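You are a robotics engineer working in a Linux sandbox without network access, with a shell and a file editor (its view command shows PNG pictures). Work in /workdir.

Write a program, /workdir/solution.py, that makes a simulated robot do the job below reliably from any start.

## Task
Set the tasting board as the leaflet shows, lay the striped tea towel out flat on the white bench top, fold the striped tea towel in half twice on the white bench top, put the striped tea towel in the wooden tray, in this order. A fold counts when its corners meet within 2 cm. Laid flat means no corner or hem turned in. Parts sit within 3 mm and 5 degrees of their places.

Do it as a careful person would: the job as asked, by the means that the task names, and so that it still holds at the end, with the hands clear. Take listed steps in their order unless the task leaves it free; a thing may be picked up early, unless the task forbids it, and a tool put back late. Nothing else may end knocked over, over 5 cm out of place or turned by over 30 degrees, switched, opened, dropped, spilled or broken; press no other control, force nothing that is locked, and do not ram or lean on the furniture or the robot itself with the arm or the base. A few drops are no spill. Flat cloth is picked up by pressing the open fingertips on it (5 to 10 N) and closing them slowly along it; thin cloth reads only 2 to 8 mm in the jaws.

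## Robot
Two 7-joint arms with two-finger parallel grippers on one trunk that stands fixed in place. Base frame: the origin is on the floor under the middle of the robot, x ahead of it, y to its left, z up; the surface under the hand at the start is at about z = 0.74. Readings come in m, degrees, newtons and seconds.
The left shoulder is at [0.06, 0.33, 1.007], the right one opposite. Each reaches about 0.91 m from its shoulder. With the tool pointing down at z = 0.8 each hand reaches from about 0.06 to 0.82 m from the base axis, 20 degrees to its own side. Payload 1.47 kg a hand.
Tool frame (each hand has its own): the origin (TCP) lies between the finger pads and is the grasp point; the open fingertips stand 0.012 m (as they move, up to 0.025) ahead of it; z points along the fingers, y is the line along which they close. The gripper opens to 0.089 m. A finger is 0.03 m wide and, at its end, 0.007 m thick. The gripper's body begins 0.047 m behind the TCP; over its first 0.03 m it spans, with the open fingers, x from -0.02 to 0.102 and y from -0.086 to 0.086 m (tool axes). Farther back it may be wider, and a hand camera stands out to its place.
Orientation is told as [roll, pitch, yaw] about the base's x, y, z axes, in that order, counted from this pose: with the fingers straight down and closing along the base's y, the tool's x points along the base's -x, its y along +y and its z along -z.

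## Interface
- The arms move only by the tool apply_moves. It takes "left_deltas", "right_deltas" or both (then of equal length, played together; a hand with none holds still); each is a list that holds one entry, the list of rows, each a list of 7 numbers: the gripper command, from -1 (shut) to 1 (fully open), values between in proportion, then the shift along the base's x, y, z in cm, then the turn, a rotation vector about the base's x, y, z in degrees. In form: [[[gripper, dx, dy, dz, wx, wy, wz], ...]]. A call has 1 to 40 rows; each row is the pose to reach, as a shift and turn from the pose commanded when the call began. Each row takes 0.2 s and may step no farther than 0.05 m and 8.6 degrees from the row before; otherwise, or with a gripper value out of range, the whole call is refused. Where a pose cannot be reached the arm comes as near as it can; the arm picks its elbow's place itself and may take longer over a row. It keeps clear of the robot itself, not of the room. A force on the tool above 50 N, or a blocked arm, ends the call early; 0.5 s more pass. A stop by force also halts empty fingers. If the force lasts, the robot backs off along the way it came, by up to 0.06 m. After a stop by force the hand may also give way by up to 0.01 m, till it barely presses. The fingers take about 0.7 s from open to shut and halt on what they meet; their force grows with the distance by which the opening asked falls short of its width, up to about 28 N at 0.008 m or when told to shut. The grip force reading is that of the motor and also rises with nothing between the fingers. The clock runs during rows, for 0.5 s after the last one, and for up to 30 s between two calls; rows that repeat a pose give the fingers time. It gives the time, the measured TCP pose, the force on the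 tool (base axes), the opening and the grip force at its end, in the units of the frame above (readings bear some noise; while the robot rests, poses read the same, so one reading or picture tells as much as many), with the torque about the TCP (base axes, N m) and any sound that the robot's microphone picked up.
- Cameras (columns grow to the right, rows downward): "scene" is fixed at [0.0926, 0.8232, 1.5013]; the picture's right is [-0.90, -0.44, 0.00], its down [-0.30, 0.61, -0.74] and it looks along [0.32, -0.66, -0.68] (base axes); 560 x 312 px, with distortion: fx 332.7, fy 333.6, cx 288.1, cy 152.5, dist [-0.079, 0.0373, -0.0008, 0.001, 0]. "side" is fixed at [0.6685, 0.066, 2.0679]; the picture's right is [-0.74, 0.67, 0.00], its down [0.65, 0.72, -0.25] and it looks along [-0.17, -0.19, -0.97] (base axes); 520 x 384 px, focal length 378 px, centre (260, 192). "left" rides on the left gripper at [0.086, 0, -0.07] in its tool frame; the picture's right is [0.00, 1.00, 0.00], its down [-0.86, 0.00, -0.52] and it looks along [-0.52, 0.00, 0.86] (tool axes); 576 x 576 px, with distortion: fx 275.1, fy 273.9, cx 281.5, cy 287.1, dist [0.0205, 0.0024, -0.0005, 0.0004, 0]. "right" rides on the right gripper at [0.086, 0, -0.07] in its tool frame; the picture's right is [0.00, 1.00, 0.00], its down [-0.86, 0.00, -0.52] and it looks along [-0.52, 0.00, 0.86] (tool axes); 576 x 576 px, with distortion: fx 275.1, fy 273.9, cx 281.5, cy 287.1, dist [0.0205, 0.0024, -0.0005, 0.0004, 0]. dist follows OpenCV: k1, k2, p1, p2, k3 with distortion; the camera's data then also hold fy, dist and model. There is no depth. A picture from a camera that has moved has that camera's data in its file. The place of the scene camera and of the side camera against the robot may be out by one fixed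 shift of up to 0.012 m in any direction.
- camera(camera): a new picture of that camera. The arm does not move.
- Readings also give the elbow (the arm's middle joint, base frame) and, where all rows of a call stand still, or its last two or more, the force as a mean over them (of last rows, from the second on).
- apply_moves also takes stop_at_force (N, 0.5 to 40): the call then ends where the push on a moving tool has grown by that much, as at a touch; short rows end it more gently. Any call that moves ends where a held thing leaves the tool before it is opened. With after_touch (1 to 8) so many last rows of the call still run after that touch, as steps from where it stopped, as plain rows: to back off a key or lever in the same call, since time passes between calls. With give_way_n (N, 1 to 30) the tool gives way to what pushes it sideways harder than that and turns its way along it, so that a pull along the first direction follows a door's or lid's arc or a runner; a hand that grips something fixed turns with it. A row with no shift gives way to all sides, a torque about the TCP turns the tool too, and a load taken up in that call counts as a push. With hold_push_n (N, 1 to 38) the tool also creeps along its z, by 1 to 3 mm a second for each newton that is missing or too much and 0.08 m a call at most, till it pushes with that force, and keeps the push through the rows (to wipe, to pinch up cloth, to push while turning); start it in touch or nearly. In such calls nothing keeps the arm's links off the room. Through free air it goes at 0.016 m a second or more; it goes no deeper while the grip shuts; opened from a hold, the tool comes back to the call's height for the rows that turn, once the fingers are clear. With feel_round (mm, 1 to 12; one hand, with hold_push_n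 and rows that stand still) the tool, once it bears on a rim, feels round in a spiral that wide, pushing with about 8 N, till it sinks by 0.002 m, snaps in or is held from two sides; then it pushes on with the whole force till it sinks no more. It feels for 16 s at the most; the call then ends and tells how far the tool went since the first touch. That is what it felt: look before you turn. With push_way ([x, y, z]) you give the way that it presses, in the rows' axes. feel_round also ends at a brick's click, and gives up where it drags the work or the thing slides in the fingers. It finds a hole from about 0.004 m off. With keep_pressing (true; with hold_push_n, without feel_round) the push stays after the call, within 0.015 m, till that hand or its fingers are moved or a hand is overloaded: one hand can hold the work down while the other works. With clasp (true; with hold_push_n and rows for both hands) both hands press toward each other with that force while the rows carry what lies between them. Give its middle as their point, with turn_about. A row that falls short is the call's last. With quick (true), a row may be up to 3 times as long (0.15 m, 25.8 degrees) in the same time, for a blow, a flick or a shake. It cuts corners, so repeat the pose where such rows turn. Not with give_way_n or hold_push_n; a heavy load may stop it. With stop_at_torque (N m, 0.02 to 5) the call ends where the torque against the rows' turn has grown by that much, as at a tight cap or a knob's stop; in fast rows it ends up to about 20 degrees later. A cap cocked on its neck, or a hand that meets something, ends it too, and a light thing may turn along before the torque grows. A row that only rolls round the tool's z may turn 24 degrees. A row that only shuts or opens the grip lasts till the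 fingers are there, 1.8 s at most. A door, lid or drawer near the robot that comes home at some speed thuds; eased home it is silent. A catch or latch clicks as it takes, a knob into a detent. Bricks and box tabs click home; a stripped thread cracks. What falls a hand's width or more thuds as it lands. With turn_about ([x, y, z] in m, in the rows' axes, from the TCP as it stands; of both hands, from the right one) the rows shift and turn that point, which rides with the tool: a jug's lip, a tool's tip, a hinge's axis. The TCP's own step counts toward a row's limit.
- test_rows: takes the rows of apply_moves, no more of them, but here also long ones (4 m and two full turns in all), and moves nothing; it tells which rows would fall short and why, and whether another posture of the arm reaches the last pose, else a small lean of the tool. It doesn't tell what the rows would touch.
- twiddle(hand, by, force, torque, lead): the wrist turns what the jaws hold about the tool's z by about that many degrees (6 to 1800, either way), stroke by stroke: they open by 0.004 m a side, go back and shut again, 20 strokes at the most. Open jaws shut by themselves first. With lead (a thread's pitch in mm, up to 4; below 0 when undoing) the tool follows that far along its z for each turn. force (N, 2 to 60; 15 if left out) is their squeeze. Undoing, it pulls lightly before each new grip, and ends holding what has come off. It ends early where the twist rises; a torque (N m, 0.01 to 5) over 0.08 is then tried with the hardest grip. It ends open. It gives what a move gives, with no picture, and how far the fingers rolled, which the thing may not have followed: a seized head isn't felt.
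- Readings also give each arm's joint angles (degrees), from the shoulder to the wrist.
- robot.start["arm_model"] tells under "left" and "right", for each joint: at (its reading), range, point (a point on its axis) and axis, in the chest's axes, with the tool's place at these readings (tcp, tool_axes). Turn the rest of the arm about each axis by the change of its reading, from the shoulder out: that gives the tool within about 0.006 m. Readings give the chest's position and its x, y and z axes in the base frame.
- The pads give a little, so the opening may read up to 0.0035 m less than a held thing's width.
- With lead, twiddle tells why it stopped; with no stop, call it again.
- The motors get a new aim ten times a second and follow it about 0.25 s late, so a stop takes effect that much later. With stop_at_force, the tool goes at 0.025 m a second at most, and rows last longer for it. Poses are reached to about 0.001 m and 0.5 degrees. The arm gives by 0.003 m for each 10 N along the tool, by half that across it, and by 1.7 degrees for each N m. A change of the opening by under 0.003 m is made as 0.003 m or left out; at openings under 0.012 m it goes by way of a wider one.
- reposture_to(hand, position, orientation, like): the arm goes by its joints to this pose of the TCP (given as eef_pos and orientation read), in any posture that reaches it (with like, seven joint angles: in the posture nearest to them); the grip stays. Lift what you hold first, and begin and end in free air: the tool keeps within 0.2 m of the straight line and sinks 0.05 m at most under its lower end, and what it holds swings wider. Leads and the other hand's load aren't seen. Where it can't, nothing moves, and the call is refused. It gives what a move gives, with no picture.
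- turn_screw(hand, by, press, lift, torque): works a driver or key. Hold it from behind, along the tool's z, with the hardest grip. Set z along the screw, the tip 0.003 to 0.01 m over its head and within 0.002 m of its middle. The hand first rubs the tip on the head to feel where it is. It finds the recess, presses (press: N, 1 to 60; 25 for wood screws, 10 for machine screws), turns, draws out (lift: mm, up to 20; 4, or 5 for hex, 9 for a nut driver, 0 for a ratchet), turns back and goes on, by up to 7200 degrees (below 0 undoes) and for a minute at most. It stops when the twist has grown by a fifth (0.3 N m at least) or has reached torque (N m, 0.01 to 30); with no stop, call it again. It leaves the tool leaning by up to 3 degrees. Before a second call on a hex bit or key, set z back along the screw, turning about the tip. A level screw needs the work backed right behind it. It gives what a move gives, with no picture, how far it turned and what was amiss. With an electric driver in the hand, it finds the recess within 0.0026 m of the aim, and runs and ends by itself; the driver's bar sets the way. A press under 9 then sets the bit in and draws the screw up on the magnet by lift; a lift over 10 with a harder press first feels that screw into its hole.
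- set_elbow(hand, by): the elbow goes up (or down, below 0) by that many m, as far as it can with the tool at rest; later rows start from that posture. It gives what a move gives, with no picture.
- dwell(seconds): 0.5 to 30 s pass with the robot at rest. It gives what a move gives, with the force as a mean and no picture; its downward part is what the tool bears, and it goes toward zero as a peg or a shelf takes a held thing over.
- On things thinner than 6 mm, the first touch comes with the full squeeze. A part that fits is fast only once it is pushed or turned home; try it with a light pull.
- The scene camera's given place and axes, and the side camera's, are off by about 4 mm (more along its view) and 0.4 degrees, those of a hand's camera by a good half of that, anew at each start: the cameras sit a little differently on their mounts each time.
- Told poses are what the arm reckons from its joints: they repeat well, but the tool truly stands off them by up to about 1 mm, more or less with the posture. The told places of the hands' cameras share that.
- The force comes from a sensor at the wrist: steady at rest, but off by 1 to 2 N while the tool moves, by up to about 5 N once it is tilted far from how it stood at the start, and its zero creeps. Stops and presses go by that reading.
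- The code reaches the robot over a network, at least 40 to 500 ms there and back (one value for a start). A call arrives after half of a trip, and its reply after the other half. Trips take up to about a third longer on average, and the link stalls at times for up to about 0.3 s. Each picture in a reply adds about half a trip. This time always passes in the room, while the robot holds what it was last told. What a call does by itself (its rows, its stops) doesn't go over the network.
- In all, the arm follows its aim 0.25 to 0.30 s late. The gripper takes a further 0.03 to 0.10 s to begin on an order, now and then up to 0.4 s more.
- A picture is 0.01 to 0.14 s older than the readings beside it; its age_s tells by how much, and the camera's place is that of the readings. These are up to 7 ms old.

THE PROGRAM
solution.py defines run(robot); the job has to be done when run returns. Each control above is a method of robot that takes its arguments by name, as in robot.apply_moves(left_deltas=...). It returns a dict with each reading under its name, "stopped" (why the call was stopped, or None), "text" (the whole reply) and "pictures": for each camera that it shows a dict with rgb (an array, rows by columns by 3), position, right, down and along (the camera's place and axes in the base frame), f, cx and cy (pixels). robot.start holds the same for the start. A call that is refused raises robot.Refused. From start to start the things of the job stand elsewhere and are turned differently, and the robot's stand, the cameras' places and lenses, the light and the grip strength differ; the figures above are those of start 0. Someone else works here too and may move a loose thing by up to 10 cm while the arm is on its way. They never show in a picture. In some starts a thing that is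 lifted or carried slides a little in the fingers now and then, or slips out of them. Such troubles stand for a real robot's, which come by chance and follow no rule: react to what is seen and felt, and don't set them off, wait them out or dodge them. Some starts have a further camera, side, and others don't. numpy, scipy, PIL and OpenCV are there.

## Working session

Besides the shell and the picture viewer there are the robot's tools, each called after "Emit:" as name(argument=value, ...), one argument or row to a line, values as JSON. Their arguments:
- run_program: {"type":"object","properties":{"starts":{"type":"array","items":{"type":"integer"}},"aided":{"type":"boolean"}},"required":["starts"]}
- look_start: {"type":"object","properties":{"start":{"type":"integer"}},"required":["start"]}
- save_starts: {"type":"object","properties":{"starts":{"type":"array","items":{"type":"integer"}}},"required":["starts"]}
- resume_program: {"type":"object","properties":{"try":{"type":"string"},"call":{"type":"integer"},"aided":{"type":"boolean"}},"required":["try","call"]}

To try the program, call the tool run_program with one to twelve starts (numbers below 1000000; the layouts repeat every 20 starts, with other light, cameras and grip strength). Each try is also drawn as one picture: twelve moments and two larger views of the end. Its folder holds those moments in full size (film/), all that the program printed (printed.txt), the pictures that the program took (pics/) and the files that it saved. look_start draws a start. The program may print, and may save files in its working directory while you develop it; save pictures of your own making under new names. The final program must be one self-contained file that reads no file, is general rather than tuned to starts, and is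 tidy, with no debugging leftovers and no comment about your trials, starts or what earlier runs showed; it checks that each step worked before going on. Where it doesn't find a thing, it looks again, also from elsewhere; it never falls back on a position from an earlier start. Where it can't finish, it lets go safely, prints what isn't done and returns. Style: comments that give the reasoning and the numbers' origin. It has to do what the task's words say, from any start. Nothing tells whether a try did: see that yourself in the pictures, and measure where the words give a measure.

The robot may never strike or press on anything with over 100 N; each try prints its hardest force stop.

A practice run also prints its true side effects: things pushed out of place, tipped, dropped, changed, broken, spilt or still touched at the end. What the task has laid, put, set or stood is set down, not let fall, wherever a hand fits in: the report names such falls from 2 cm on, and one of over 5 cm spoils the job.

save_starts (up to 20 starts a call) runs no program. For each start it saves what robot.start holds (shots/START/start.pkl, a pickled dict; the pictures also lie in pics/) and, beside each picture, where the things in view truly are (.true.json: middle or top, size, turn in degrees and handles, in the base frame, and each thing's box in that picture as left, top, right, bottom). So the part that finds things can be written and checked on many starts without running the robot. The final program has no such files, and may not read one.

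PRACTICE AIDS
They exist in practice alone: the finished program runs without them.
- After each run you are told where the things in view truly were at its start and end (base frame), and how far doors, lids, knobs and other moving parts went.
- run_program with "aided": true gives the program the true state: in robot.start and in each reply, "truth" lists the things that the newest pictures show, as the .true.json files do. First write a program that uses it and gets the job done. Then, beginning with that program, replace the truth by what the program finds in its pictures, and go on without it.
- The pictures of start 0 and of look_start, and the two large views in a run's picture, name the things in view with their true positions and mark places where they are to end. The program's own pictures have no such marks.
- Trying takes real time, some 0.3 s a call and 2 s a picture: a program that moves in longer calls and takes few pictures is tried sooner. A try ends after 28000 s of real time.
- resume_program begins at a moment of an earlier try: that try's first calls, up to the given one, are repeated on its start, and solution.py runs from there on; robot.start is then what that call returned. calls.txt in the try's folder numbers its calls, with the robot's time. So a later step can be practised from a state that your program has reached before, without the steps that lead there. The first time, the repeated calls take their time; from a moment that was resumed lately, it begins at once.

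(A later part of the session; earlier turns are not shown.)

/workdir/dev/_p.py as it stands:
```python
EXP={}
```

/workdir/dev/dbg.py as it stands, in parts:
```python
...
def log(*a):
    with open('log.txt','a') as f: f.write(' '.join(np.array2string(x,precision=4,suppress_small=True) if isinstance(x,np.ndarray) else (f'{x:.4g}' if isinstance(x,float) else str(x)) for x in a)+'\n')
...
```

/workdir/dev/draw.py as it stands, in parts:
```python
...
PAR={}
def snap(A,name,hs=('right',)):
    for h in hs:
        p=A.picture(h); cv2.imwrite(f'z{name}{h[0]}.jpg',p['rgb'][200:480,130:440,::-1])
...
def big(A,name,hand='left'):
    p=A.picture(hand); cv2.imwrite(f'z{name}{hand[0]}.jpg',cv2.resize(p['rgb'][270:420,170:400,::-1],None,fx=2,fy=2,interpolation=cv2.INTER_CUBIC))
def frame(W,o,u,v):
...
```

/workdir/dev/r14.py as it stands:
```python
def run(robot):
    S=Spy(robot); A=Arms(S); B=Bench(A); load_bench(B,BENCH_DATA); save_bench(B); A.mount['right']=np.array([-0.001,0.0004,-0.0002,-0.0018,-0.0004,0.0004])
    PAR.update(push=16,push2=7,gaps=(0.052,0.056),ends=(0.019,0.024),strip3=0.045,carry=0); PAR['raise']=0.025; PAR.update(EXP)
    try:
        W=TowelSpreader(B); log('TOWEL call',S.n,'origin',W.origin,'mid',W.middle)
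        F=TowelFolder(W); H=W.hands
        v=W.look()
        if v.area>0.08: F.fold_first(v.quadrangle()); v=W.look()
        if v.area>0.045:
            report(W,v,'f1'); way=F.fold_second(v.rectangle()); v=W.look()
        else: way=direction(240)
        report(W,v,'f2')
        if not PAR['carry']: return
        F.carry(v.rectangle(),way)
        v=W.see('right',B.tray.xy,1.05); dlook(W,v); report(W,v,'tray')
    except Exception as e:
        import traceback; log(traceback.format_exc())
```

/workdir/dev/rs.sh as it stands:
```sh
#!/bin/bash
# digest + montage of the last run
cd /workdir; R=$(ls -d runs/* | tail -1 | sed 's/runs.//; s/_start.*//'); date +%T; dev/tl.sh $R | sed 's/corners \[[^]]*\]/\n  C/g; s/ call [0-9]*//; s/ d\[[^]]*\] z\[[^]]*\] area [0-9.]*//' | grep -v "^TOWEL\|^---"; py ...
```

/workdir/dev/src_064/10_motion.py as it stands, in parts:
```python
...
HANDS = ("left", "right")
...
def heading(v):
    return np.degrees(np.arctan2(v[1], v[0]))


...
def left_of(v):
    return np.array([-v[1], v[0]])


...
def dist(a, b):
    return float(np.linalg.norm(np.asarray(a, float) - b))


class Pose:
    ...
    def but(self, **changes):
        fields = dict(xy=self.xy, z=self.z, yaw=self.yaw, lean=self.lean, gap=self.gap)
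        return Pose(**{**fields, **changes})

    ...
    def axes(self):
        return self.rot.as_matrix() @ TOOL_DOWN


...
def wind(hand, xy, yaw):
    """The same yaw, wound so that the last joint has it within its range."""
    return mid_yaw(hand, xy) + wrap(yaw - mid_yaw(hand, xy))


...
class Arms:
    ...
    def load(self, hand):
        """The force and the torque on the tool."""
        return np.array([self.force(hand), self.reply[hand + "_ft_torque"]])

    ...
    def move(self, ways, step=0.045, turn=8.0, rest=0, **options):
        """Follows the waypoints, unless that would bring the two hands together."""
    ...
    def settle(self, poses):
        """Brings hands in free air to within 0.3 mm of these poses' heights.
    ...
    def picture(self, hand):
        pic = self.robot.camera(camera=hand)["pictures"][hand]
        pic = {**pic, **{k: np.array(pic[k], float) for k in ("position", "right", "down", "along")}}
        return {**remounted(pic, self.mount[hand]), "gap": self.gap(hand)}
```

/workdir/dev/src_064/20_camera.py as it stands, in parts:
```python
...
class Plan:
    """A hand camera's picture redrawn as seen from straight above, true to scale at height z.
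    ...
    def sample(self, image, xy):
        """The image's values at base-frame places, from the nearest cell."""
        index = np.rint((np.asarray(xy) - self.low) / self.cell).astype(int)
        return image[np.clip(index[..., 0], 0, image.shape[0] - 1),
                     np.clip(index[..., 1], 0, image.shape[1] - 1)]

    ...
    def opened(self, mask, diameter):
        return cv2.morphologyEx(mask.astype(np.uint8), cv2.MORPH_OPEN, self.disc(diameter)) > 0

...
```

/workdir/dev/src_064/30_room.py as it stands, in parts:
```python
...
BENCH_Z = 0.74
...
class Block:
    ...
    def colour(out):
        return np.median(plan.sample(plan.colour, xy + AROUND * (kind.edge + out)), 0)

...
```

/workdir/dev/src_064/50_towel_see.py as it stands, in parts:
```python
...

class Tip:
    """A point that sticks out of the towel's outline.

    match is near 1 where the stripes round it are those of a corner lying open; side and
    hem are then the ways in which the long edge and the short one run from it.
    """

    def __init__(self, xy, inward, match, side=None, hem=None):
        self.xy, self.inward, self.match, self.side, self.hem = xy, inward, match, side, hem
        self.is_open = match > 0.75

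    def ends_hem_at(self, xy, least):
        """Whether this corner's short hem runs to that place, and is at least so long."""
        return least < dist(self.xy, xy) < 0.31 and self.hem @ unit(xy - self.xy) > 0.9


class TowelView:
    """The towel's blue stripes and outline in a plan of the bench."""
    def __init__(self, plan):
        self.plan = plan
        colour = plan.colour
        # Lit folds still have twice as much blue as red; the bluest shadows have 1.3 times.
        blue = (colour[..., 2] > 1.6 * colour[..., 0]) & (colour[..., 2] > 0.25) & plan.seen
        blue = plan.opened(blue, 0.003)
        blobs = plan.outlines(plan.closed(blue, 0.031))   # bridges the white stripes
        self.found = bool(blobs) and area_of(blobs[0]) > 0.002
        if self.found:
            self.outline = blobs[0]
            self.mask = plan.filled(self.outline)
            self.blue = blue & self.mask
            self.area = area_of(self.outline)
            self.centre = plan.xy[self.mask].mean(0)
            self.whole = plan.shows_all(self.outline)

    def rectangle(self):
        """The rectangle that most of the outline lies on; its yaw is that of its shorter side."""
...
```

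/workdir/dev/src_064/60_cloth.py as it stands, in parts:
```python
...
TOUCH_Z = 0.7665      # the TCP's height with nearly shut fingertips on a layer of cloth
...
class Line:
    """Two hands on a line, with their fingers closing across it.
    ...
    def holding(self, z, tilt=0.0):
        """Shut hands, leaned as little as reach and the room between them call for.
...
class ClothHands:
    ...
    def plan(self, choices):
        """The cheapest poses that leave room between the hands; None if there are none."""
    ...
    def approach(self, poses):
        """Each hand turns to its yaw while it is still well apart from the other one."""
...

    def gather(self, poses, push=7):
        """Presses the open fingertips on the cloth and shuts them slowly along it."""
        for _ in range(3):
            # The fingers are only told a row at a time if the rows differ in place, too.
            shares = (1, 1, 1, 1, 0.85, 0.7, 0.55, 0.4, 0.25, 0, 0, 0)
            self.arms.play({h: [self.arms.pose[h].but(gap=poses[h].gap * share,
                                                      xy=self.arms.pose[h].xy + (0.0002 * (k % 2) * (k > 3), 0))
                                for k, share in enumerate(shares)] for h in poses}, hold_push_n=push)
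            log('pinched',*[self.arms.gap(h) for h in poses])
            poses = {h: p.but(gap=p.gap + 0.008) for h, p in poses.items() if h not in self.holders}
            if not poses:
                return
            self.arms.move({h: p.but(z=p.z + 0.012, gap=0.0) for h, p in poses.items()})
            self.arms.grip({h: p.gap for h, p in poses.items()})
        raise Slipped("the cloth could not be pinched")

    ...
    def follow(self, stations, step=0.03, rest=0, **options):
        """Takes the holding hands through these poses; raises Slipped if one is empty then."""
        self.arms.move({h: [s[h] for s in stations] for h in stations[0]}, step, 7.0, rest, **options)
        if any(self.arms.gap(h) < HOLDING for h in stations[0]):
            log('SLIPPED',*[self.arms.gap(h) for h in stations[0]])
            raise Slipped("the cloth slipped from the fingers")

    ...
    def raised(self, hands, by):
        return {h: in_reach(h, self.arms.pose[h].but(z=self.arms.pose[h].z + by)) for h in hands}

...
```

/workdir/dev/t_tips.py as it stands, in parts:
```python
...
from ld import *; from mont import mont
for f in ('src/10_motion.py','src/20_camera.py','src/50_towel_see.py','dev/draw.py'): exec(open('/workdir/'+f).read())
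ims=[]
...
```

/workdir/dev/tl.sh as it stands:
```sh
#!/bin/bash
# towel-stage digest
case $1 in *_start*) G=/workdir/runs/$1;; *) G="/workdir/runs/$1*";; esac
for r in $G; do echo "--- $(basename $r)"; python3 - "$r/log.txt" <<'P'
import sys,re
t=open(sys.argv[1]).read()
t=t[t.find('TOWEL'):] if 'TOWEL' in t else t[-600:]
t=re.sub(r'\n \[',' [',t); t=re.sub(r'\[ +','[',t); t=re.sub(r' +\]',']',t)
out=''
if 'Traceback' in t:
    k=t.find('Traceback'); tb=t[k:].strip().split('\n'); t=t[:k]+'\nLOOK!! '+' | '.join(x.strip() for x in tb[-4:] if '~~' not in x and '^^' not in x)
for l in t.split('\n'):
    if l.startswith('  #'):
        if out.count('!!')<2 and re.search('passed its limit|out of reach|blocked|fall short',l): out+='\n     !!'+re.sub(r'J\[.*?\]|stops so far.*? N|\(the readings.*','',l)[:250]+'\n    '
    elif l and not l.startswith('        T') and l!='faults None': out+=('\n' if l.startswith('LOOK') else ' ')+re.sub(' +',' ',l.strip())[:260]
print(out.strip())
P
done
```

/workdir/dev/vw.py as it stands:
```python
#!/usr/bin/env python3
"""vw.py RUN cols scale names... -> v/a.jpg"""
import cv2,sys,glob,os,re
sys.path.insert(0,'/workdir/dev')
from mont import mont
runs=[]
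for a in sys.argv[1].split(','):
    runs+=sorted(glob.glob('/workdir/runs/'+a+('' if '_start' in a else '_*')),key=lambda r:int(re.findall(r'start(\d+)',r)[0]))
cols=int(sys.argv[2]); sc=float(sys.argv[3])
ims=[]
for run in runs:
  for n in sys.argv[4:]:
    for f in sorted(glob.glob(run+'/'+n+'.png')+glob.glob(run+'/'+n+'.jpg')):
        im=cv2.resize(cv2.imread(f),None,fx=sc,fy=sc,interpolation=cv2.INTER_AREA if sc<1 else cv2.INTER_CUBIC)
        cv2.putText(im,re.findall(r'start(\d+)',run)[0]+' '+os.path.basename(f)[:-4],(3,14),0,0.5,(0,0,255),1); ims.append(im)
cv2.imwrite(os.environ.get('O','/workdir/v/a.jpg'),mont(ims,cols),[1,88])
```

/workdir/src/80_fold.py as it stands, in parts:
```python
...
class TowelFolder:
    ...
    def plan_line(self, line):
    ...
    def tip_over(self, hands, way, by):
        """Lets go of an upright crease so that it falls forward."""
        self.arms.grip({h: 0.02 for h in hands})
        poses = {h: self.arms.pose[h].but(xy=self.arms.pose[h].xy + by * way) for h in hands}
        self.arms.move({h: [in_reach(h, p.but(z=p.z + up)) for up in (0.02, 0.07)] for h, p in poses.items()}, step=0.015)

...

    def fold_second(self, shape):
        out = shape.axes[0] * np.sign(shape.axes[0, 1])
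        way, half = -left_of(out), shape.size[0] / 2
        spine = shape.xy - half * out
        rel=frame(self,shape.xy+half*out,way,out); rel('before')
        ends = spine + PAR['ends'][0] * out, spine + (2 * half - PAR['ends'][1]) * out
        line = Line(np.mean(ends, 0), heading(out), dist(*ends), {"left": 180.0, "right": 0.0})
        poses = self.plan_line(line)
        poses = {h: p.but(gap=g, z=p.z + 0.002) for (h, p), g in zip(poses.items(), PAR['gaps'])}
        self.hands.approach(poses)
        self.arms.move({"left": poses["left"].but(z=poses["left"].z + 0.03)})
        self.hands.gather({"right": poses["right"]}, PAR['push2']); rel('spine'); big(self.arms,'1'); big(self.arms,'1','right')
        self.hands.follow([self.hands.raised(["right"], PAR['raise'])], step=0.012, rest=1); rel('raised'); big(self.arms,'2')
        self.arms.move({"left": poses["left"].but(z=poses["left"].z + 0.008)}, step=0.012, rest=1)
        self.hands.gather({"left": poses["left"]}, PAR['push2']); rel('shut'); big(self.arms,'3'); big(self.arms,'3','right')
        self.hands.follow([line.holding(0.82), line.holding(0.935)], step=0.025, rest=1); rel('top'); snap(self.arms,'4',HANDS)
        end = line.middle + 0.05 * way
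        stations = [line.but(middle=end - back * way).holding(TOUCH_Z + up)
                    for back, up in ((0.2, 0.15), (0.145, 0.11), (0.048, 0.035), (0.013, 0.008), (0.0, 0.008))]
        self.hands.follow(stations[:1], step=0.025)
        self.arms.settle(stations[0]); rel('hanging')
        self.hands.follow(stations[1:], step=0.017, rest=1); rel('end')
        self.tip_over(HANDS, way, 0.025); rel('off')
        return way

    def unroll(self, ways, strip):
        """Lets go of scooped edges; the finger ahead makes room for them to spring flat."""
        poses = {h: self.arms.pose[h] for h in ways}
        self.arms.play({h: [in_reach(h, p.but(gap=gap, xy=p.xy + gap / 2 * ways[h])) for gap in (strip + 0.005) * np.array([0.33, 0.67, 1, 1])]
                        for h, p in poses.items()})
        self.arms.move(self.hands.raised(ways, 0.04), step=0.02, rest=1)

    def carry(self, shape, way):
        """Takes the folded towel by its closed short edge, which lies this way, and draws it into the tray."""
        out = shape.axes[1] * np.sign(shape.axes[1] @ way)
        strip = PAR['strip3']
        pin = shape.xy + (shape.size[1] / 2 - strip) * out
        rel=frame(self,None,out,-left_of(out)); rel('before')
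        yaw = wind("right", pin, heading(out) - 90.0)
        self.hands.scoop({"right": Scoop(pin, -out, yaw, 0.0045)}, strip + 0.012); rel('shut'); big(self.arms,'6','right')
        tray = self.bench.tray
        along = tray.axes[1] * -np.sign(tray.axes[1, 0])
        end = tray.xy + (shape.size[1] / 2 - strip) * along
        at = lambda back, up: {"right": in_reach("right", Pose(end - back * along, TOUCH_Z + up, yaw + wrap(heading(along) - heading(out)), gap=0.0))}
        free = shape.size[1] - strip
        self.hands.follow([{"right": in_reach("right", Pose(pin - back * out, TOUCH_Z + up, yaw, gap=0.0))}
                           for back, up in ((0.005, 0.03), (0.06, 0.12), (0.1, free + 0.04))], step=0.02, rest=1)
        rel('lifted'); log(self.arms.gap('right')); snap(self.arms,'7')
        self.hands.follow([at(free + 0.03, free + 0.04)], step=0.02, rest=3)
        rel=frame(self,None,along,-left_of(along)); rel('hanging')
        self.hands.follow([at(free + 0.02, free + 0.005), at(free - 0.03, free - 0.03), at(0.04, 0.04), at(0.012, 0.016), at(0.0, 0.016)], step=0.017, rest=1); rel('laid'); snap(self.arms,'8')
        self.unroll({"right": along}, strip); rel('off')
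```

```bash
cd /workdir && cat src/20_camera.py
```

```text
# ---------------------------------------------------------------------------- pictures

def project(pic, points):
    """Pixels of base-frame points (OpenCV's lens model); NaN behind the camera."""
    d = np.asarray(points, float) - pic["position"]
    depth = d @ pic["along"]
    depth = np.where(depth > 1e-3, depth, np.nan)
    x, y = (d @ pic["right"]) / depth, (d @ pic["down"]) / depth
    if pic.get("dist") is not None:
        k1, k2, p1, p2, k3 = pic["dist"]
        r2 = x * x + y * y
        gain = 1 + r2 * (k1 + r2 * (k2 + r2 * k3))
        x, y = (x * gain + 2 * p1 * x * y + p2 * (r2 + 2 * x * x),
                y * gain + p1 * (r2 + 2 * y * y) + 2 * p2 * x * y)
    return np.stack([pic["cx"] + pic["f"] * x, pic["cy"] + pic.get("fy", pic["f"]) * y], -1)


def camera_axes(pic):
    return np.column_stack([pic["right"], pic["down"], pic["along"]])


def remounted(pic, mount):
    """The picture with its camera shifted (m) and turned (rad) by mount, in its own axes."""
    right, down, along = (camera_axes(pic) @ Rotation.from_rotvec(mount[3:]).as_matrix()).T
    return {**pic, "position": pic["position"] + camera_axes(pic) @ mount[:3],
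            "right": right, "down": down, "along": along}


def fit_mount(views, z):
    """How the camera sits on its mount, and where some spots at height z truly are.

    Each view is a picture and where it puts the spots; the right mount makes the views agree.
    """
    def places(mount):
        for pic, spots in views:
            true = remounted(pic, mount)
            rays = np.column_stack([spots, np.full(len(spots), z)]) - pic["position"]
            rays = rays @ camera_axes(pic) @ camera_axes(true).T
            yield true["position"][:2] + rays[:, :2] * (z - true["position"][2]) / rays[:, 2:]

    def disagreement(mount):
        seen = np.array(list(places(mount)))
        # Spots are good to 0.4 mm; the mount is said to be off by 2.5 mm and 0.25 degrees.
        return np.concatenate([(seen - seen.mean(0)).ravel() / 0.0004,
                               mount[:3] / 0.0025, mount[3:] / np.radians(0.25)])

    mount = least_squares(disagreement, np.zeros(6), x_scale=0.002, loss="soft_l1").x
    return mount, np.mean(list(places(mount)), 0)


def unobstructed(pic, uv):
    """Pixels of a hand camera that its fingers, what they hold and the gripper leave free."""
    u, v = uv[..., 0], uv[..., 1]
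    if pic["gap"] > 0.08:
        free = (v < 330) | ((u > 192) & (u < 374) & (v < 495))
    else:
        free = v < 296
    return free & (u > 1) & (u < 574) & (v > 1)


class Plan:
    """A hand camera's picture redrawn as seen from straight above, true to scale at height z.

    Rows run along x and columns along y. The colours are divided by the bench top's, which
    takes out the light and the colour cast.
    """

    def __init__(self, pic, z, centre=None, reach=0.45, cell=0.001):
        if centre is None:
            centre = pic["position"][:2] + 0.12 * unit(pic["along"][:2])
        self.pic, self.z, self.cell = pic, z, cell
        self.low = np.asarray(centre, float) - reach
        xs, ys = (np.arange(a, a + 2 * r, cell) for a, r in zip(self.low, np.broadcast_to(reach, 2)))
        self.xy = np.stack(np.meshgrid(xs, ys, indexing="ij"), -1)
        uv = project(pic, np.dstack([self.xy, np.full(self.xy.shape[:2], z)]))
        uv = np.nan_to_num(uv, nan=-9.0).astype(np.float32)
        self.seen = unobstructed(pic, uv)
        self.colour = cv2.remap(balanced(pic), uv[..., 0], uv[..., 1], cv2.INTER_LINEAR,
                                borderMode=cv2.BORDER_REPLICATE)

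    def sample(self, image, xy):
        """The image's values at base-frame places, from the nearest cell."""
        index = np.rint((np.asarray(xy) - self.low) / self.cell).astype(int)
        return image[np.clip(index[..., 0], 0, image.shape[0] - 1),
                     np.clip(index[..., 1], 0, image.shape[1] - 1)]

    def disc(self, diameter):
        size = 2 * int(diameter / self.cell / 2) + 1
        return cv2.getStructuringElement(cv2.MORPH_ELLIPSE, (size, size))

    def closed(self, mask, diameter):
        return cv2.morphologyEx(mask.astype(np.uint8), cv2.MORPH_CLOSE, self.disc(diameter)) > 0

    def opened(self, mask, diameter):
        return cv2.morphologyEx(mask.astype(np.uint8), cv2.MORPH_OPEN, self.disc(diameter)) > 0

    def outlines(self, mask):
        """Each blob's outline in base-frame metres, the largest blob first."""
        found, _ = cv2.findContours(mask.astype(np.uint8), cv2.RETR_EXTERNAL, cv2.CHAIN_APPROX_NONE)
        found = sorted(found, key=cv2.contourArea, reverse=True)
        return [self.low + self.cell * c[:, 0, ::-1] for c in found]

    def filled(self, outline):
        mask = np.zeros(self.seen.shape, np.uint8)
        cells = np.rint((outline - self.low) / self.cell).astype(np.int32)[:, ::-1]
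        return cv2.fillPoly(mask, [np.ascontiguousarray(cells)], 1) > 0

    def shows_all(self, outline):
        """Whether the picture shows some 5 mm all round this outline."""
        round_it = outline[:, None] + 0.005 * np.array([[1, 0], [-1, 0], [0, 1], [0, -1]])
        inside = (round_it > self.low).all() and (round_it < self.xy[-1, -1]).all()
        return bool(inside and self.sample(self.seen, round_it).all())


def balanced(pic):
    """The picture divided by the bench top's colour: the commonest bright, nearly grey one."""
    if "balanced" not in pic:
        rgb = pic["rgb"].astype(np.float32) + 1.0
        pixels = rgb[:296:3, ::3].reshape(-1, 3)
        tint = pixels[:, 2] / pixels[:, 0]
        grey = pixels[(tint > 0.62) & (tint < 1.25)]
        grey = grey if len(grey) > 500 else pixels
        bright = grey[grey.sum(1) >= np.percentile(grey.sum(1), 55)]
        pic["balanced"] = rgb / np.median(bright, axis=0)
    return pic["balanced"]


def area_of(outline):
    return cv2.contourArea(outline.astype(np.float32))
```

```bash
cd /workdir && cp -r src dev/src_065 && python3 - <<'E'
import re
p='src/50_towel_see.py'; s=open(p).read()
s=s.replace('''        colour = plan.colour
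        # Lit folds still have twice as much blue as red; the bluest shadows have 1.3 times.
        blue = (colour[..., 2] > 1.6 * colour[..., 0]) & (colour[..., 2] > 0.25) & plan.seen
        blue = plan.opened(blue, 0.003)
''','''        blue = plan.opened(is_blue(plan.colour) & plan.seen, 0.003)
''')
s=s.replace('''class Tip:''','''def is_blue(colour):
    """Lit folds still have twice as much blue as red; the bluest shadows have 1.3 times."""
    return (colour[..., 2] > 1.6 * colour[..., 0]) & (colour[..., 2] > 0.25)


def stripe_edge(plan, xy, way):
    """The place, moved along this way onto the edge of a stripe if one is within 6 mm."""
    steps = np.arange(-0.006, 0.0061, 0.001)
    spots = xy + np.outer(steps, way)[:, None] + np.outer(np.arange(-0.01, 0.011, 0.002), left_of(way))
    change = np.diff(is_blue(plan.sample(plan.colour, spots)).mean(1))
    return xy + way * (change @ (steps[1:] - 0.0005) / change.sum() if abs(change.sum()) > 0.7 else 0.0)


class Tip:''')
open(p,'w').write(s)
p='src/80_fold.py'; s=open(p).read()
a=s.index('    def fold_second'); b=s.index('        self.hands.follow([line.holding(0.82), line.holding(0.935)]')
s=s[:a]+'''    def fold_second(self, view):
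        view = TowelView(Plan(view.plan.pic, BENCH_Z + 0.006, view.centre, 0.25))
        shape = view.rectangle()
        out = shape.axes[0] * np.sign(shape.axes[0, 1])
        way, half = -left_of(out), shape.size[0] / 2
        rel=frame(self,shape.xy+half*out,way,out); rel('before')
        spine, hem = (stripe_edge(view.plan, shape.xy + along * out, way) for along in (PAR['ends'][0] - half, half - PAR['ends'][1]))
        log('edges',1e3*(spine-shape.xy)@way,1e3*(hem-shape.xy)@way)
        line = Line((spine + hem) / 2, heading(hem - spine), dist(spine, hem), {"left": 180.0, "right": 0.0})
        poses = self.plan_line(line)
        poses = {h: p.but(gap=g, z=p.z + 0.002) for (h, p), g in zip(poses.items(), PAR['gaps'])}
        self.hands.approach({**poses, "left": poses["left"].but(z=poses["left"].z + 0.035)})
        self.hands.gather({"right": poses["right"]}, PAR['push2']); rel('spine')
        if PAR['raise']: self.hands.follow([self.hands.raised(["right"], PAR['raise'])], step=0.012, rest=1); rel('raised')
        poses["left"] = poses["left"].but(xy=stripe_edge(Plan(self.arms.picture("left"), BENCH_Z + 0.01, hem, 0.03), hem, way))
        log('edge',1e3*(poses['left'].xy-shape.xy)@way)
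        self.arms.move({"left": poses["left"].but(z=poses["left"].z + 0.008)}, step=0.012, rest=1); big(self.arms,'2')
        self.hands.gather({"left": poses["left"]}, PAR['push2']); rel('shut'); big(self.arms,'3'); big(self.arms,'3','right')
'''+s[b:]
open(p,'w').write(s)
p='dev/r14.py'; s=open(p).read()
s=re.sub(r"PAR.update\(push=16.*?PAR.update\(EXP\)","PAR.update(push=16,push2=7,gaps=(0.056,0.056),ends=(0.019,0.024),strip3=0.045,carry=1); PAR['raise']=0.025; PAR.update(EXP)",s)
s=s.replace("F.fold_second(v.rectangle())","F.fold_second(v)")
open(p,'w').write(s)
E
./mk.sh dev/draw.py dev/_bench.py dev/_p.py dev/r14.py
```

```text
(no output)
```

Emit:
resume_program(
  try="032_start8",
  call=175,
  aided=true,
)

```text
start 8: the program ran to its end; ended at 625 s after 62 calls; force stops 0; side effects: none; picture: runs/066_start8/film.png
truly, at the start (base frame, m): tasting board middle [0.524, 0.118, 0.749], turned 106.0 degrees; brewing cup middle [0.497, 0.322, 0.768], turned -82.0 degrees; china lid middle [0.433, 0.419, 0.754], turned 178.0 degrees; tasting bowl middle [0.361, 0.05, 0.759], turned -70.0 degrees; tasting bowl middle [0.383, 0.283, 0.759], turned 55.0 degrees; tasting bowl middle [0.608, 0.324, 0.759], turned -44.0 degrees; striped tea towel middle [0.513, -0.127, 0.759], its own corners [[0.415, -0.148, 0.741], [0.499, -0.173, 0.741], [0.575, -0.02, 0.742], [0.468, -0.05, 0.741]], 21% lying open; white bench top top [0.646, -0.11, 0.74], turned -90.0 degrees; towel tray top [0.486, -0.47, 0.745], turned -90.0 degrees; leaflet middle [0.84, 0.258, 0.873], turned -93.0 degrees
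truly, at the end (base frame, m): tasting board middle [0.523, 0.118, 0.749], turned 106.0 degrees; brewing cup middle [0.499, 0.073, 0.779], turned -79.0 degrees; china lid middle [0.499, 0.073, 0.814], turned -180.0 degrees; tasting bowl middle [0.546, 0.162, 0.771], turned -46.0 degrees; tasting bowl middle [0.567, 0.093, 0.771], turned -178.0 degrees; tasting bowl middle [0.479, 0.142, 0.771], turned 45.0 degrees; striped tea towel middle [0.529, -0.357, 0.769], its own corners [[0.467, -0.423, 0.775], [0.49, -0.37, 0.774], [0.47, -0.412, 0.752], [0.473, -0.411, 0.768]], 18% lying open; white bench top top [0.646, -0.11, 0.74], turned -90.0 degrees; towel tray top [0.486, -0.47, 0.745], turned -90.0 degrees; wooden tray middle [0.486, -0.47, 0.752], turned -90.0 degrees
```

```bash
cd /workdir && dev/rs.sh 4 0.7 'z[234]l' 'z[346]r' 'o0[3-6]'
```

```text
18:00:48
LOOK 1 open 1.0 top 0.747 pinched 0.0029 0.0029 
  C (-96,82,11) (123,-60,-3) (115,-79,-5) (-144,57,-4) 
  C (-126,76,2) (129,-73,3) (127,-75,-2) (-128,73,-5)
LOOK 2 open 0.51 top 0.753 RES f1 pairs 8 6 all 295 fit [196. 291.] box [201. 296.] 
  C (-126,76,2) (128,-73,3) (126,-75,-2) (-128,73,-5)
LOOK before (-150,1,9) (144,0,10) (144,-3,5) (-150,-3,2) edges -3.318 -2.864 pinched 0.0035
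LOOK spine (-150,-10,9) (145,-11,9) (144,-13,5) (-151,-12,3)
LOOK raised (-150,-7,9) (144,-13,9) (143,-15,5) (-150,-9,3) edge -3.545 pinched 0.0067
LOOK shut (-117,9,11) (116,3,8) (121,1,5) (-118,8,3)
LOOK top (-43,-3,54) (32,-3,53) (18,0,37) (-4,2,49)
LOOK hanging (-198,-4,44) (-114,-5,41) (-129,0,25) (-161,4,36)
LOOK end (-63,14,16) (-46,-9,1) (-74,2,1) (-62,10,9)
LOOK off (-56,15,24) (-46,-9,1) (-75,2,1) (-63,10,10)
LOOK 3 open 0.27 top 0.765 RES f2 pairs 17 31 all 35 fit [143. 198.] box [157. 206.] 
  C (9,7,15) (5,-19,-8) (-14,5,-8) (0,6,1)
LOOK before (11,3,24) (-12,16,1) (-5,-14,1) (5,-4,10) down r t4.5 z-1.9 F12 s0.84 stop 0.0093 scooped 0.0093
LOOK shut (-17,7,57) (-8,11,1) (11,-15,14) (14,-3,16)
LOOK lifted (-26,8,233) (1,6,175) (12,-13,191) (14,-1,198) 0.0087
     !!  #53 604.4s/370 apply  r n23 [0.5598, -0.364, 0.9545] [0.2, 0.7, 39.7] F[-0.1, -0.2, -0.5] g0.0075/15.0  right hand out of reach, approached as far as the arm can: row 13 (row 13: joint 7 at its end (1 is at the shoulder); short by 0.015 m and 6.0 d
    
LOOK hanging (-23,-16,242) (-3,5,183) (18,3,198) (8,9,211)
     !!  #54 605.5s/374 apply  r n23 [0.5597, -0.3641, 0.9548] [0.0, 0.9, 39.7] F[-0.5, 0.2, -0.5] g0.0075/15.1  right hand out of reach, approached as far as the arm can: row 1 (row 1: joint 7 at its end (1 is at the shoulder); short by 0.008 m and 3.0 deg
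    
LOOK laid (-24,-16,242) (-2,5,183) (18,3,199) (8,9,211)
LOOK off (8,-19,35) (-15,34,34) (5,-8,12) (2,-7,28)
LOOK 4 open 0.18 top 0.805 RES tray pairs 15 51 all 58 fit [143. 139.] box [156. 185.] 
  C (-8,-19,8) (15,34,7) (-5,-8,-15) (-2,-7,1)
```

View /workdir/v/a.jpg

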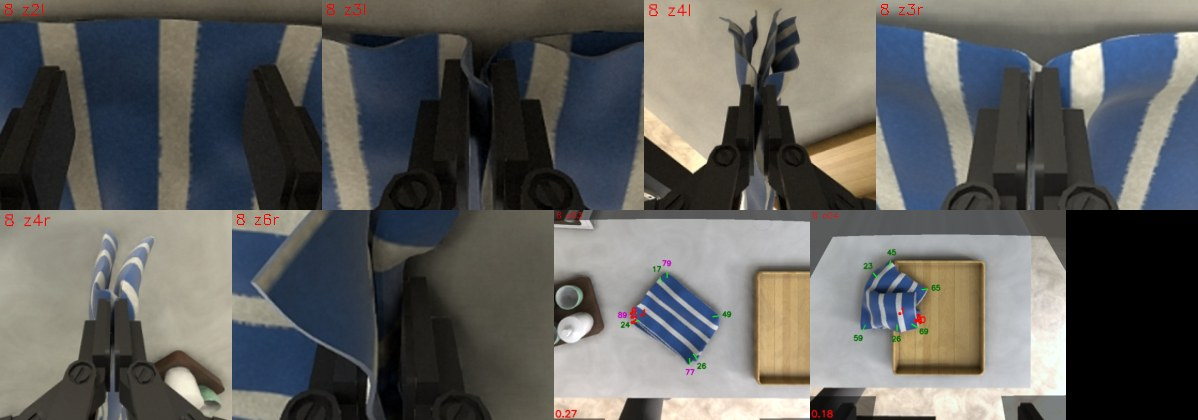

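```bash
cd /workdir && ls runs/066_start8/pics | grep png | tr '\n' ' '; ls runs/066_start8/film; python3 - <<'E'
import cv2,glob,numpy as np
fs=sorted(glob.glob('runs/066_start8/pics/*left*.png')); fr=sorted(glob.glob('runs/066_start8/pics/*right*.png'))
def crop(f,y,x,h,w,k):
    im=cv2.imread(f); im=np.clip(255*(im/255.)**0.6,0,255).astype(np.uint8)
    return cv2.resize(im[y:y+h,x:x+w],None,fx=k,fy=k,interpolation=cv2.INTER_CUBIC)
o=cv2.imread('runs/066_start8/o03.jpg'); print(o.shape)
k=[i for i,f in enumerate(fr)]
a=crop(fs[-2],270,205,180,155,3); b=crop(fs[-1],190,205,180,155,3); c=crop(fr[5],90,200,180,200,3)
cv2.imwrite('v/a.jpg',np.hstack([a,b,c]))
E
```

```text
216_right.png 218_right.png 237_right.png 244_left.png 246_left.png 248_left.png 249_right.png 251_left.png 252_right.png 264_right.png 271_right.png 273_right.png 276_right.png 284_right.png 00_452s.png
01_476s.png
02_476s.png
03_503s.png
04_532s.png
05_532s.png
06_561s.png
07_561s.png
08_592s.png
09_624s.png
10_624s.png
11_625s.png
(540, 660, 3)
```

View /workdir/v/a.jpg

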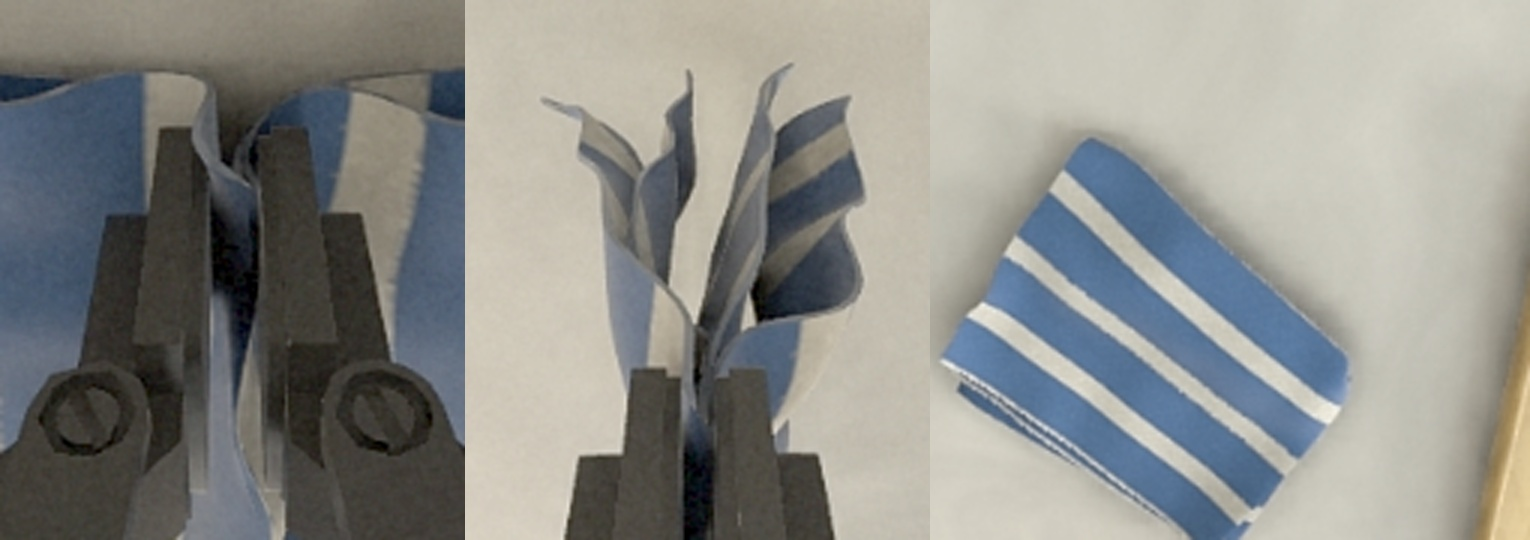

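```bash
cd /workdir && cp -r src dev/src_066 && python3 - <<'E'
import re
p='src/60_cloth.py'; s=open(p).read()
s=s.replace('''    def gather(self, poses, push=7):''','''    def gather(self, poses, push=7, lag=0):''')
s=s.replace('''            shares = (1, 1, 1, 1, 0.85, 0.7, 0.55, 0.4, 0.25, 0, 0, 0)
''','''            closing = [1, 1, 1, 1, 0.85, 0.7, 0.55, 0.4, 0.25, 0, 0, 0]
            shares = {"left": [1] * lag + closing, "right": closing + [0] * lag}
''').replace("for k, share in enumerate(shares)] for h in poses}","for k, share in enumerate(shares[h])] for h in poses}")
open(p,'w').write(s)
p='src/80_fold.py'; s=open(p).read()
a=s.index('        self.hands.approach({**poses, "left"'); b=s.index('    def unroll')
s=s[:a]+'''        self.hands.approach({h: p.but(z=p.z + 0.035) for h, p in poses.items()})
        poses = {h: p.but(xy=stripe_edge(Plan(self.arms.picture(h), BENCH_Z + 0.006, p.xy, 0.03), p.xy, way)) for h, p in poses.items()}
        log('own',*[1e3*(p.xy-shape.xy)@way for p in poses.values()])
        self.arms.move({h: p.but(z=p.z + 0.008) for h, p in poses.items()}, step=0.012, rest=1)
        self.hands.gather(poses, PAR['push2'], PAR['lag']); rel('shut'); big(self.arms,'3'); big(self.arms,'3','right')
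        self.hands.follow([line.holding(0.82), line.holding(0.935)], step=0.025, rest=1); rel('top'); snap(self.arms,'4',HANDS)
        end = line.middle + 0.05 * way
        stations = [line.but(middle=end - back * way).holding(TOUCH_Z + up) for back, up in PAR['track']]
        self.hands.follow(stations[:1], step=0.025)
        self.arms.settle(stations[0]); rel('hanging')
        self.hands.follow(stations[1:], step=0.017, rest=1); rel('end')
        self.tip_over(HANDS, way, 0.025); rel('off')
        return -out

'''+s[b:]
s=s.replace("yaw = wind(\"right\", pin, heading(out) - 90.0)","yaw = wind(\"right\", pin, heading(out) - 90.0); log('yaw',yaw)")
open(p,'w').write(s)
p='dev/r14.py'; s=open(p).read()
s=re.sub(r"PAR.update\(push=16.*?PAR.update\(EXP\)","PAR.update(push=16,push2=8,lag=2,gaps=(0.052,0.052),ends=(0.019,0.021),track=((0.235,0.15),(0.21,0.118),(0.15,0.108),(0.048,0.035),(0.013,0.008),(0.0,0.008)),strip3=0.045,carry=0); PAR.update(EXP)",s)
open(p,'w').write(s)
E
./mk.sh dev/draw.py dev/_bench.py dev/_p.py dev/r14.py
```

```text
(no output)
```

Emit:
resume_program(
  try="032_start8",
  call=175,
  aided=true,
)

```text
start 8: the program ran to its end; ended at 558 s after 41 calls; force stops 0; side effects: none; picture: runs/067_start8/film.png
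truly, at the start (base frame, m): tasting board middle [0.524, 0.118, 0.749], turned 106.0 degrees; brewing cup middle [0.497, 0.322, 0.768], turned -82.0 degrees; china lid middle [0.433, 0.419, 0.754], turned 178.0 degrees; tasting bowl middle [0.361, 0.05, 0.759], turned -70.0 degrees; tasting bowl middle [0.383, 0.283, 0.759], turned 55.0 degrees; tasting bowl middle [0.608, 0.324, 0.759], turned -44.0 degrees; striped tea towel middle [0.513, -0.127, 0.759], its own corners [[0.415, -0.148, 0.741], [0.499, -0.173, 0.741], [0.575, -0.02, 0.742], [0.468, -0.05, 0.741]], 21% lying open; white bench top top [0.646, -0.11, 0.74], turned -90.0 degrees; towel tray top [0.486, -0.47, 0.745], turned -90.0 degrees; leaflet middle [0.84, 0.258, 0.873], turned -93.0 degrees
truly, at the end (base frame, m): tasting board middle [0.523, 0.118, 0.749], turned 106.0 degrees; brewing cup middle [0.499, 0.073, 0.779], turned -79.0 degrees; china lid middle [0.499, 0.073, 0.814], turned -180.0 degrees; tasting bowl middle [0.546, 0.162, 0.771], turned -46.0 degrees; tasting bowl middle [0.567, 0.093, 0.771], turned -178.0 degrees; tasting bowl middle [0.479, 0.142, 0.771], turned 45.0 degrees; striped tea towel middle [0.499, -0.155, 0.744], its own corners [[0.486, -0.033, 0.751], [0.499, -0.041, 0.741], [0.486, -0.04, 0.741], [0.483, -0.038, 0.746]], 26% lying open; white bench top top [0.646, -0.11, 0.74], turned -90.0 degrees; towel tray top [0.486, -0.47, 0.745], turned -90.0 degrees
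```

```bash
cd /workdir && dev/rs.sh 5 0.8 'z[34]l' 'z[34]r' 'o0[3-6]'
```

```text
18:16:01
LOOK 1 open 1.0 top 0.747 pinched 0.0029 0.0023 
  C (-96,80,11) (123,-60,-3) (117,-76,-4) (-144,56,-3) 
  C (-126,76,2) (129,-72,4) (126,-78,-1) (-128,73,-4)
LOOK 2 open 0.51 top 0.754 RES f1 pairs 8 9 all 295 fit [196. 291.] box [200. 295.] 
  C (-126,76,2) (129,-71,3) (126,-78,-2) (-128,73,-5)
LOOK before (-151,0,9) (144,1,10) (145,-7,5) (-150,-3,2) edges -3.045 -3.591 own -3.455 -1.455 pinched 0.0049 0.0049
LOOK shut (-132,-2,8) (131,-3,10) (132,-9,5) (-131,-5,3)
LOOK top (-36,-2,37) (18,-4,35) (2,-3,28) (-7,-3,27)
LOOK hanging (-214,2,26) (-164,0,24) (-176,0,18) (-183,-1,17)
LOOK end (-86,9,9) (-71,8,1) (-82,3,1) (-86,2,6)
LOOK off (-86,9,11) (-71,8,1) (-83,3,1) (-86,3,6)
LOOK 3 open 0.26 top 0.757 RES f2 pairs 8 13 all 18 fit [142. 196.] box [147. 200.] 
  C (-3,5,6) (10,-3,-4) (-3,-2,-4) (-6,0,1)
```

View /workdir/v/a.jpg

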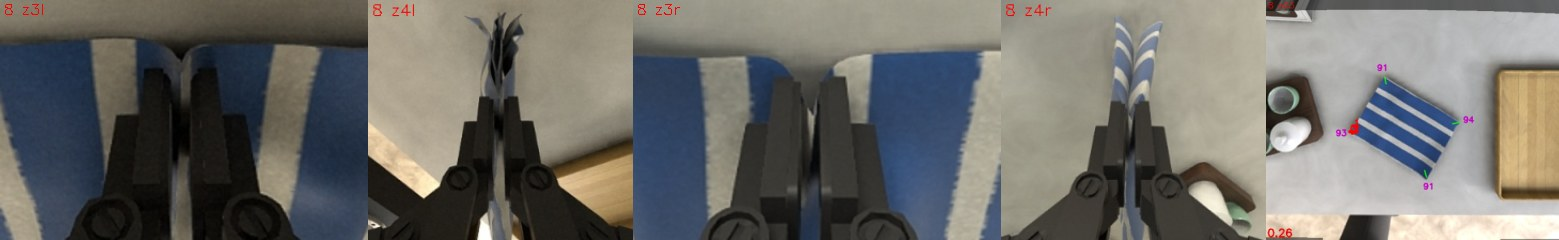

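```bash
cd /workdir && cp -r src dev/src_067 && ls dev/*.py | tr '\n' ' '; python3 - <<'E'
import pickle,glob,json,numpy as np
s=pickle.load(open('shots/0/start.pkl','rb'))
m=s['arm_model']
for h in ('left','right'):
    print(h,{k:(v if k not in('joints',) else None) for k,v in m[h].items()})
    for j in m[h].get('joints',[]): print('  ',j)
for k in range(20):
    T={}
    for f in glob.glob(f'shots/{k}/pics/*.true.json'):
        d=json.load(open(f)); d=d if isinstance(d,list) else d.get('things',d)
        for t in d: T[t['name']]=t
    g=lambda n:(T[n].get('centre') or T[n].get('top'))[:2] if n in T else None
    print(k,g('white bench top'),g('towel tray'),g('tasting board'),T.get('tasting board',{}).get('yaw'),T.get('tasting board',{}).get('size'),g('leaflet'))
E
```

```text
dev/_bench.py dev/_p.py dev/b1.py dev/b2.py dev/base0.py dev/dbg.py dev/draw.py dev/f1.py dev/f2.py dev/fa.py dev/kin.py dev/lay.py dev/ld.py dev/mock.py dev/mont.py dev/ov.py dev/pin.py dev/r1.py dev/r10.py dev/r11.py dev/r12.py dev/r13.py dev/r14.py dev/r2.py dev/r3.py dev/r4.py dev/r5.py dev/r6.py dev/r7.py dev/r8.py dev/r9.py dev/rc.py dev/rs.py dev/t2.py dev/t3.py dev/t4.py dev/t5.py dev/t6.py dev/t_edge.py dev/t_m.py dev/t_q.py dev/t_room.py dev/t_sep.py dev/t_sw.py dev/t_tips.py dev/t_tray.py dev/t_turn.py dev/vw.py dev/x1.py dev/x2.py dev/x3.py dev/x4.py dev/x5.py dev/x6.py dev/x7.py dev/x8.py dev/x_common.py dev/xc.py dev/zc.py dev/zl.py left {'at': [42.02, -14.16, -3.99, 115.76, -1.03, 78.36, -141.63], 'range': [[-175.0, 175.0], [-116.0, 118.0], [-175.0, 175.0], [-3.0, 181.0], [-175.0, 175.0], [-95.0, 178.0], [-175.0, 175.0]], 'point': [[0.06, 0.33, 0.0], [0.06, 0.33, 0.0], [0.0068, 0.378, 0.2841], [0.0469, 0.3467, 0.2969], [0.3231, 0.1299, 0.3037], [0.3231, 0.1299, 0.3037], [0.3827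, 0.0828, 0.2067]], 'axis': [[0.0, 0.0, -1.0], [0.6694, 0.7429, 0.0], [0.1817, -0.1637, -0.9696], [0.6177, 0.7862, -0.017], [-0.7681, 0.6078, 0.2017], [0.6206, 0.7841, 0.0005], [-0.0004, -0.0004, 1.0]], 'slides': [False, False, False, False, False, False, False], 'tcp': [0.3828, 0.0828, 0.0569], 'tool_axes': [[-1.0, -0.0002, -0.0004], [-0.0002, 1.0, 0.0004], [0.0004, 0.0004, -1.0]]}
right {'at': [74.22, -41.91, -42.18, 125.17, -26.67, 88.61, -139.05], 'range': [[-175.0, 175.0], [-116.0, 118.0], [-175.0, 175.0], [-3.0, 181.0], [-175.0, 175.0], [-95.0, 178.0], [-175.0, 175.0]], 'point': [[0.06, -0.33, 0.0], [0.06, -0.33, 0.0], [0.0068, -0.5183, 0.218], [0.0486, -0.5001, 0.244], [0.3313, -0.301, 0.3051], [0.3313, -0.301, 0.3051], [0.3888, -0.2512, 0.2081]], 'axis': [[0.0, 0.0, 1.0], [-0.9623, 0.272, 0.0], [-0.1817, -0.6428, 0.7442], [-0.5773, 0.6824, 0.4485], [0.7554, 0.6548, -0.024], [-0.655, 0.7556, -0.0002], [0.0004, 0.0, -1.0]], 'slides': [False, False, False, False, False, False, False], 'tcp': [0.3888, -0.2512, 0.0583], 'tool_axes': [[-1.0, 0.0004, -0.0004], [0.0004, 1.0, 0.0], [0.0004, 0.0, -1.0]]}
0 [0.546, -0.16] [0.386, -0.52] [0.501, 0.073] 26.0 [0.15, 0.148, 0.018] [0.743, 0.142]
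1 [0.546, -0.16] [0.386, -0.52] [0.505, 0.132] -46.0 [0.15, 0.148, 0.018] [0.742, 0.129]
2 [0.596, -0.06] [0.436, -0.42] [0.524, 0.218] 111.0 [0.15, 0.148, 0.018] [0.781, 0.266]
3 [0.596, -0.16] [0.436, -0.52] [0.583, 0.112] 179.0 [0.15, 0.148, 0.018] [0.799, 0.156]
4 [0.546, -0.21] [0.386, -0.57] [0.512, -0.007] 179.0 [0.15, 0.148, 0.018] [0.729, 0.011]
5 [0.696, -0.06] [0.536, -0.42] [0.651, 0.256] 151.0 [0.15, 0.148, 0.018] None
6 [0.696, -0.11] [0.536, -0.47] [0.634, 0.154] 50.0 [0.15, 0.148, 0.018] None
7 [0.546, -0.16] [0.386, -0.52] [0.532, 0.111] 23.0 [0.15, 0.148, 0.018] [0.76, 0.136]
8 [0.646, -0.11] [0.486, -0.47] [0.524, 0.118] 106.0 [0.15, 0.148, 0.018] [0.84, 0.258]
9 [0.696, -0.11] [0.536, -0.47] [0.669, 0.124] -179.0 [0.15, 0.148, 0.018] None
10 [0.546, -0.11] [0.386, -0.47] [0.507, 0.13] 41.0 [0.15, 0.148, 0.018] [0.781, 0.211]
11 [0.546, -0.16] [0.386, -0.52] [0.476, 0.075] 69.0 [0.15, 0.148, 0.018] [0.771, 0.112]
12 [0.546, -0.16] [0.386, -0.52] [0.476, 0.222] -86.0 [0.15, 0.148, 0.018] [0.773, 0.149]
13 [0.696, -0.01] [0.536, -0.37] [0.631, 0.199] -5.0 [0.15, 0.148, 0.018] None
14 [0.646, -0.11] [0.486, -0.47] [0.574, 0.12] -62.0 [0.15, 0.148, 0.018] None
15 [0.646, -0.06] [0.486, -0.42] [0.61, 0.187] 64.0 [0.15, 0.148, 0.018] [0.869, 0.231]
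16 [0.696, -0.11] [0.536, -0.47] [0.664, 0.19] -94.0 [0.15, 0.148, 0.018] None
17 [0.646, -0.06] [0.486, -0.42] [0.591, 0.163] -52.0 [0.15, 0.148, 0.018] [0.858, 0.259]
18 [0.546, -0.06] [0.386, -0.42] [0.503, 0.227] -136.0 [0.15, 0.148, 0.018] [0.754, 0.171]
19 [0.646, -0.16] [0.486, -0.52] [0.615, 0.078] -97.0 [0.15, 0.148, 0.018] None
```

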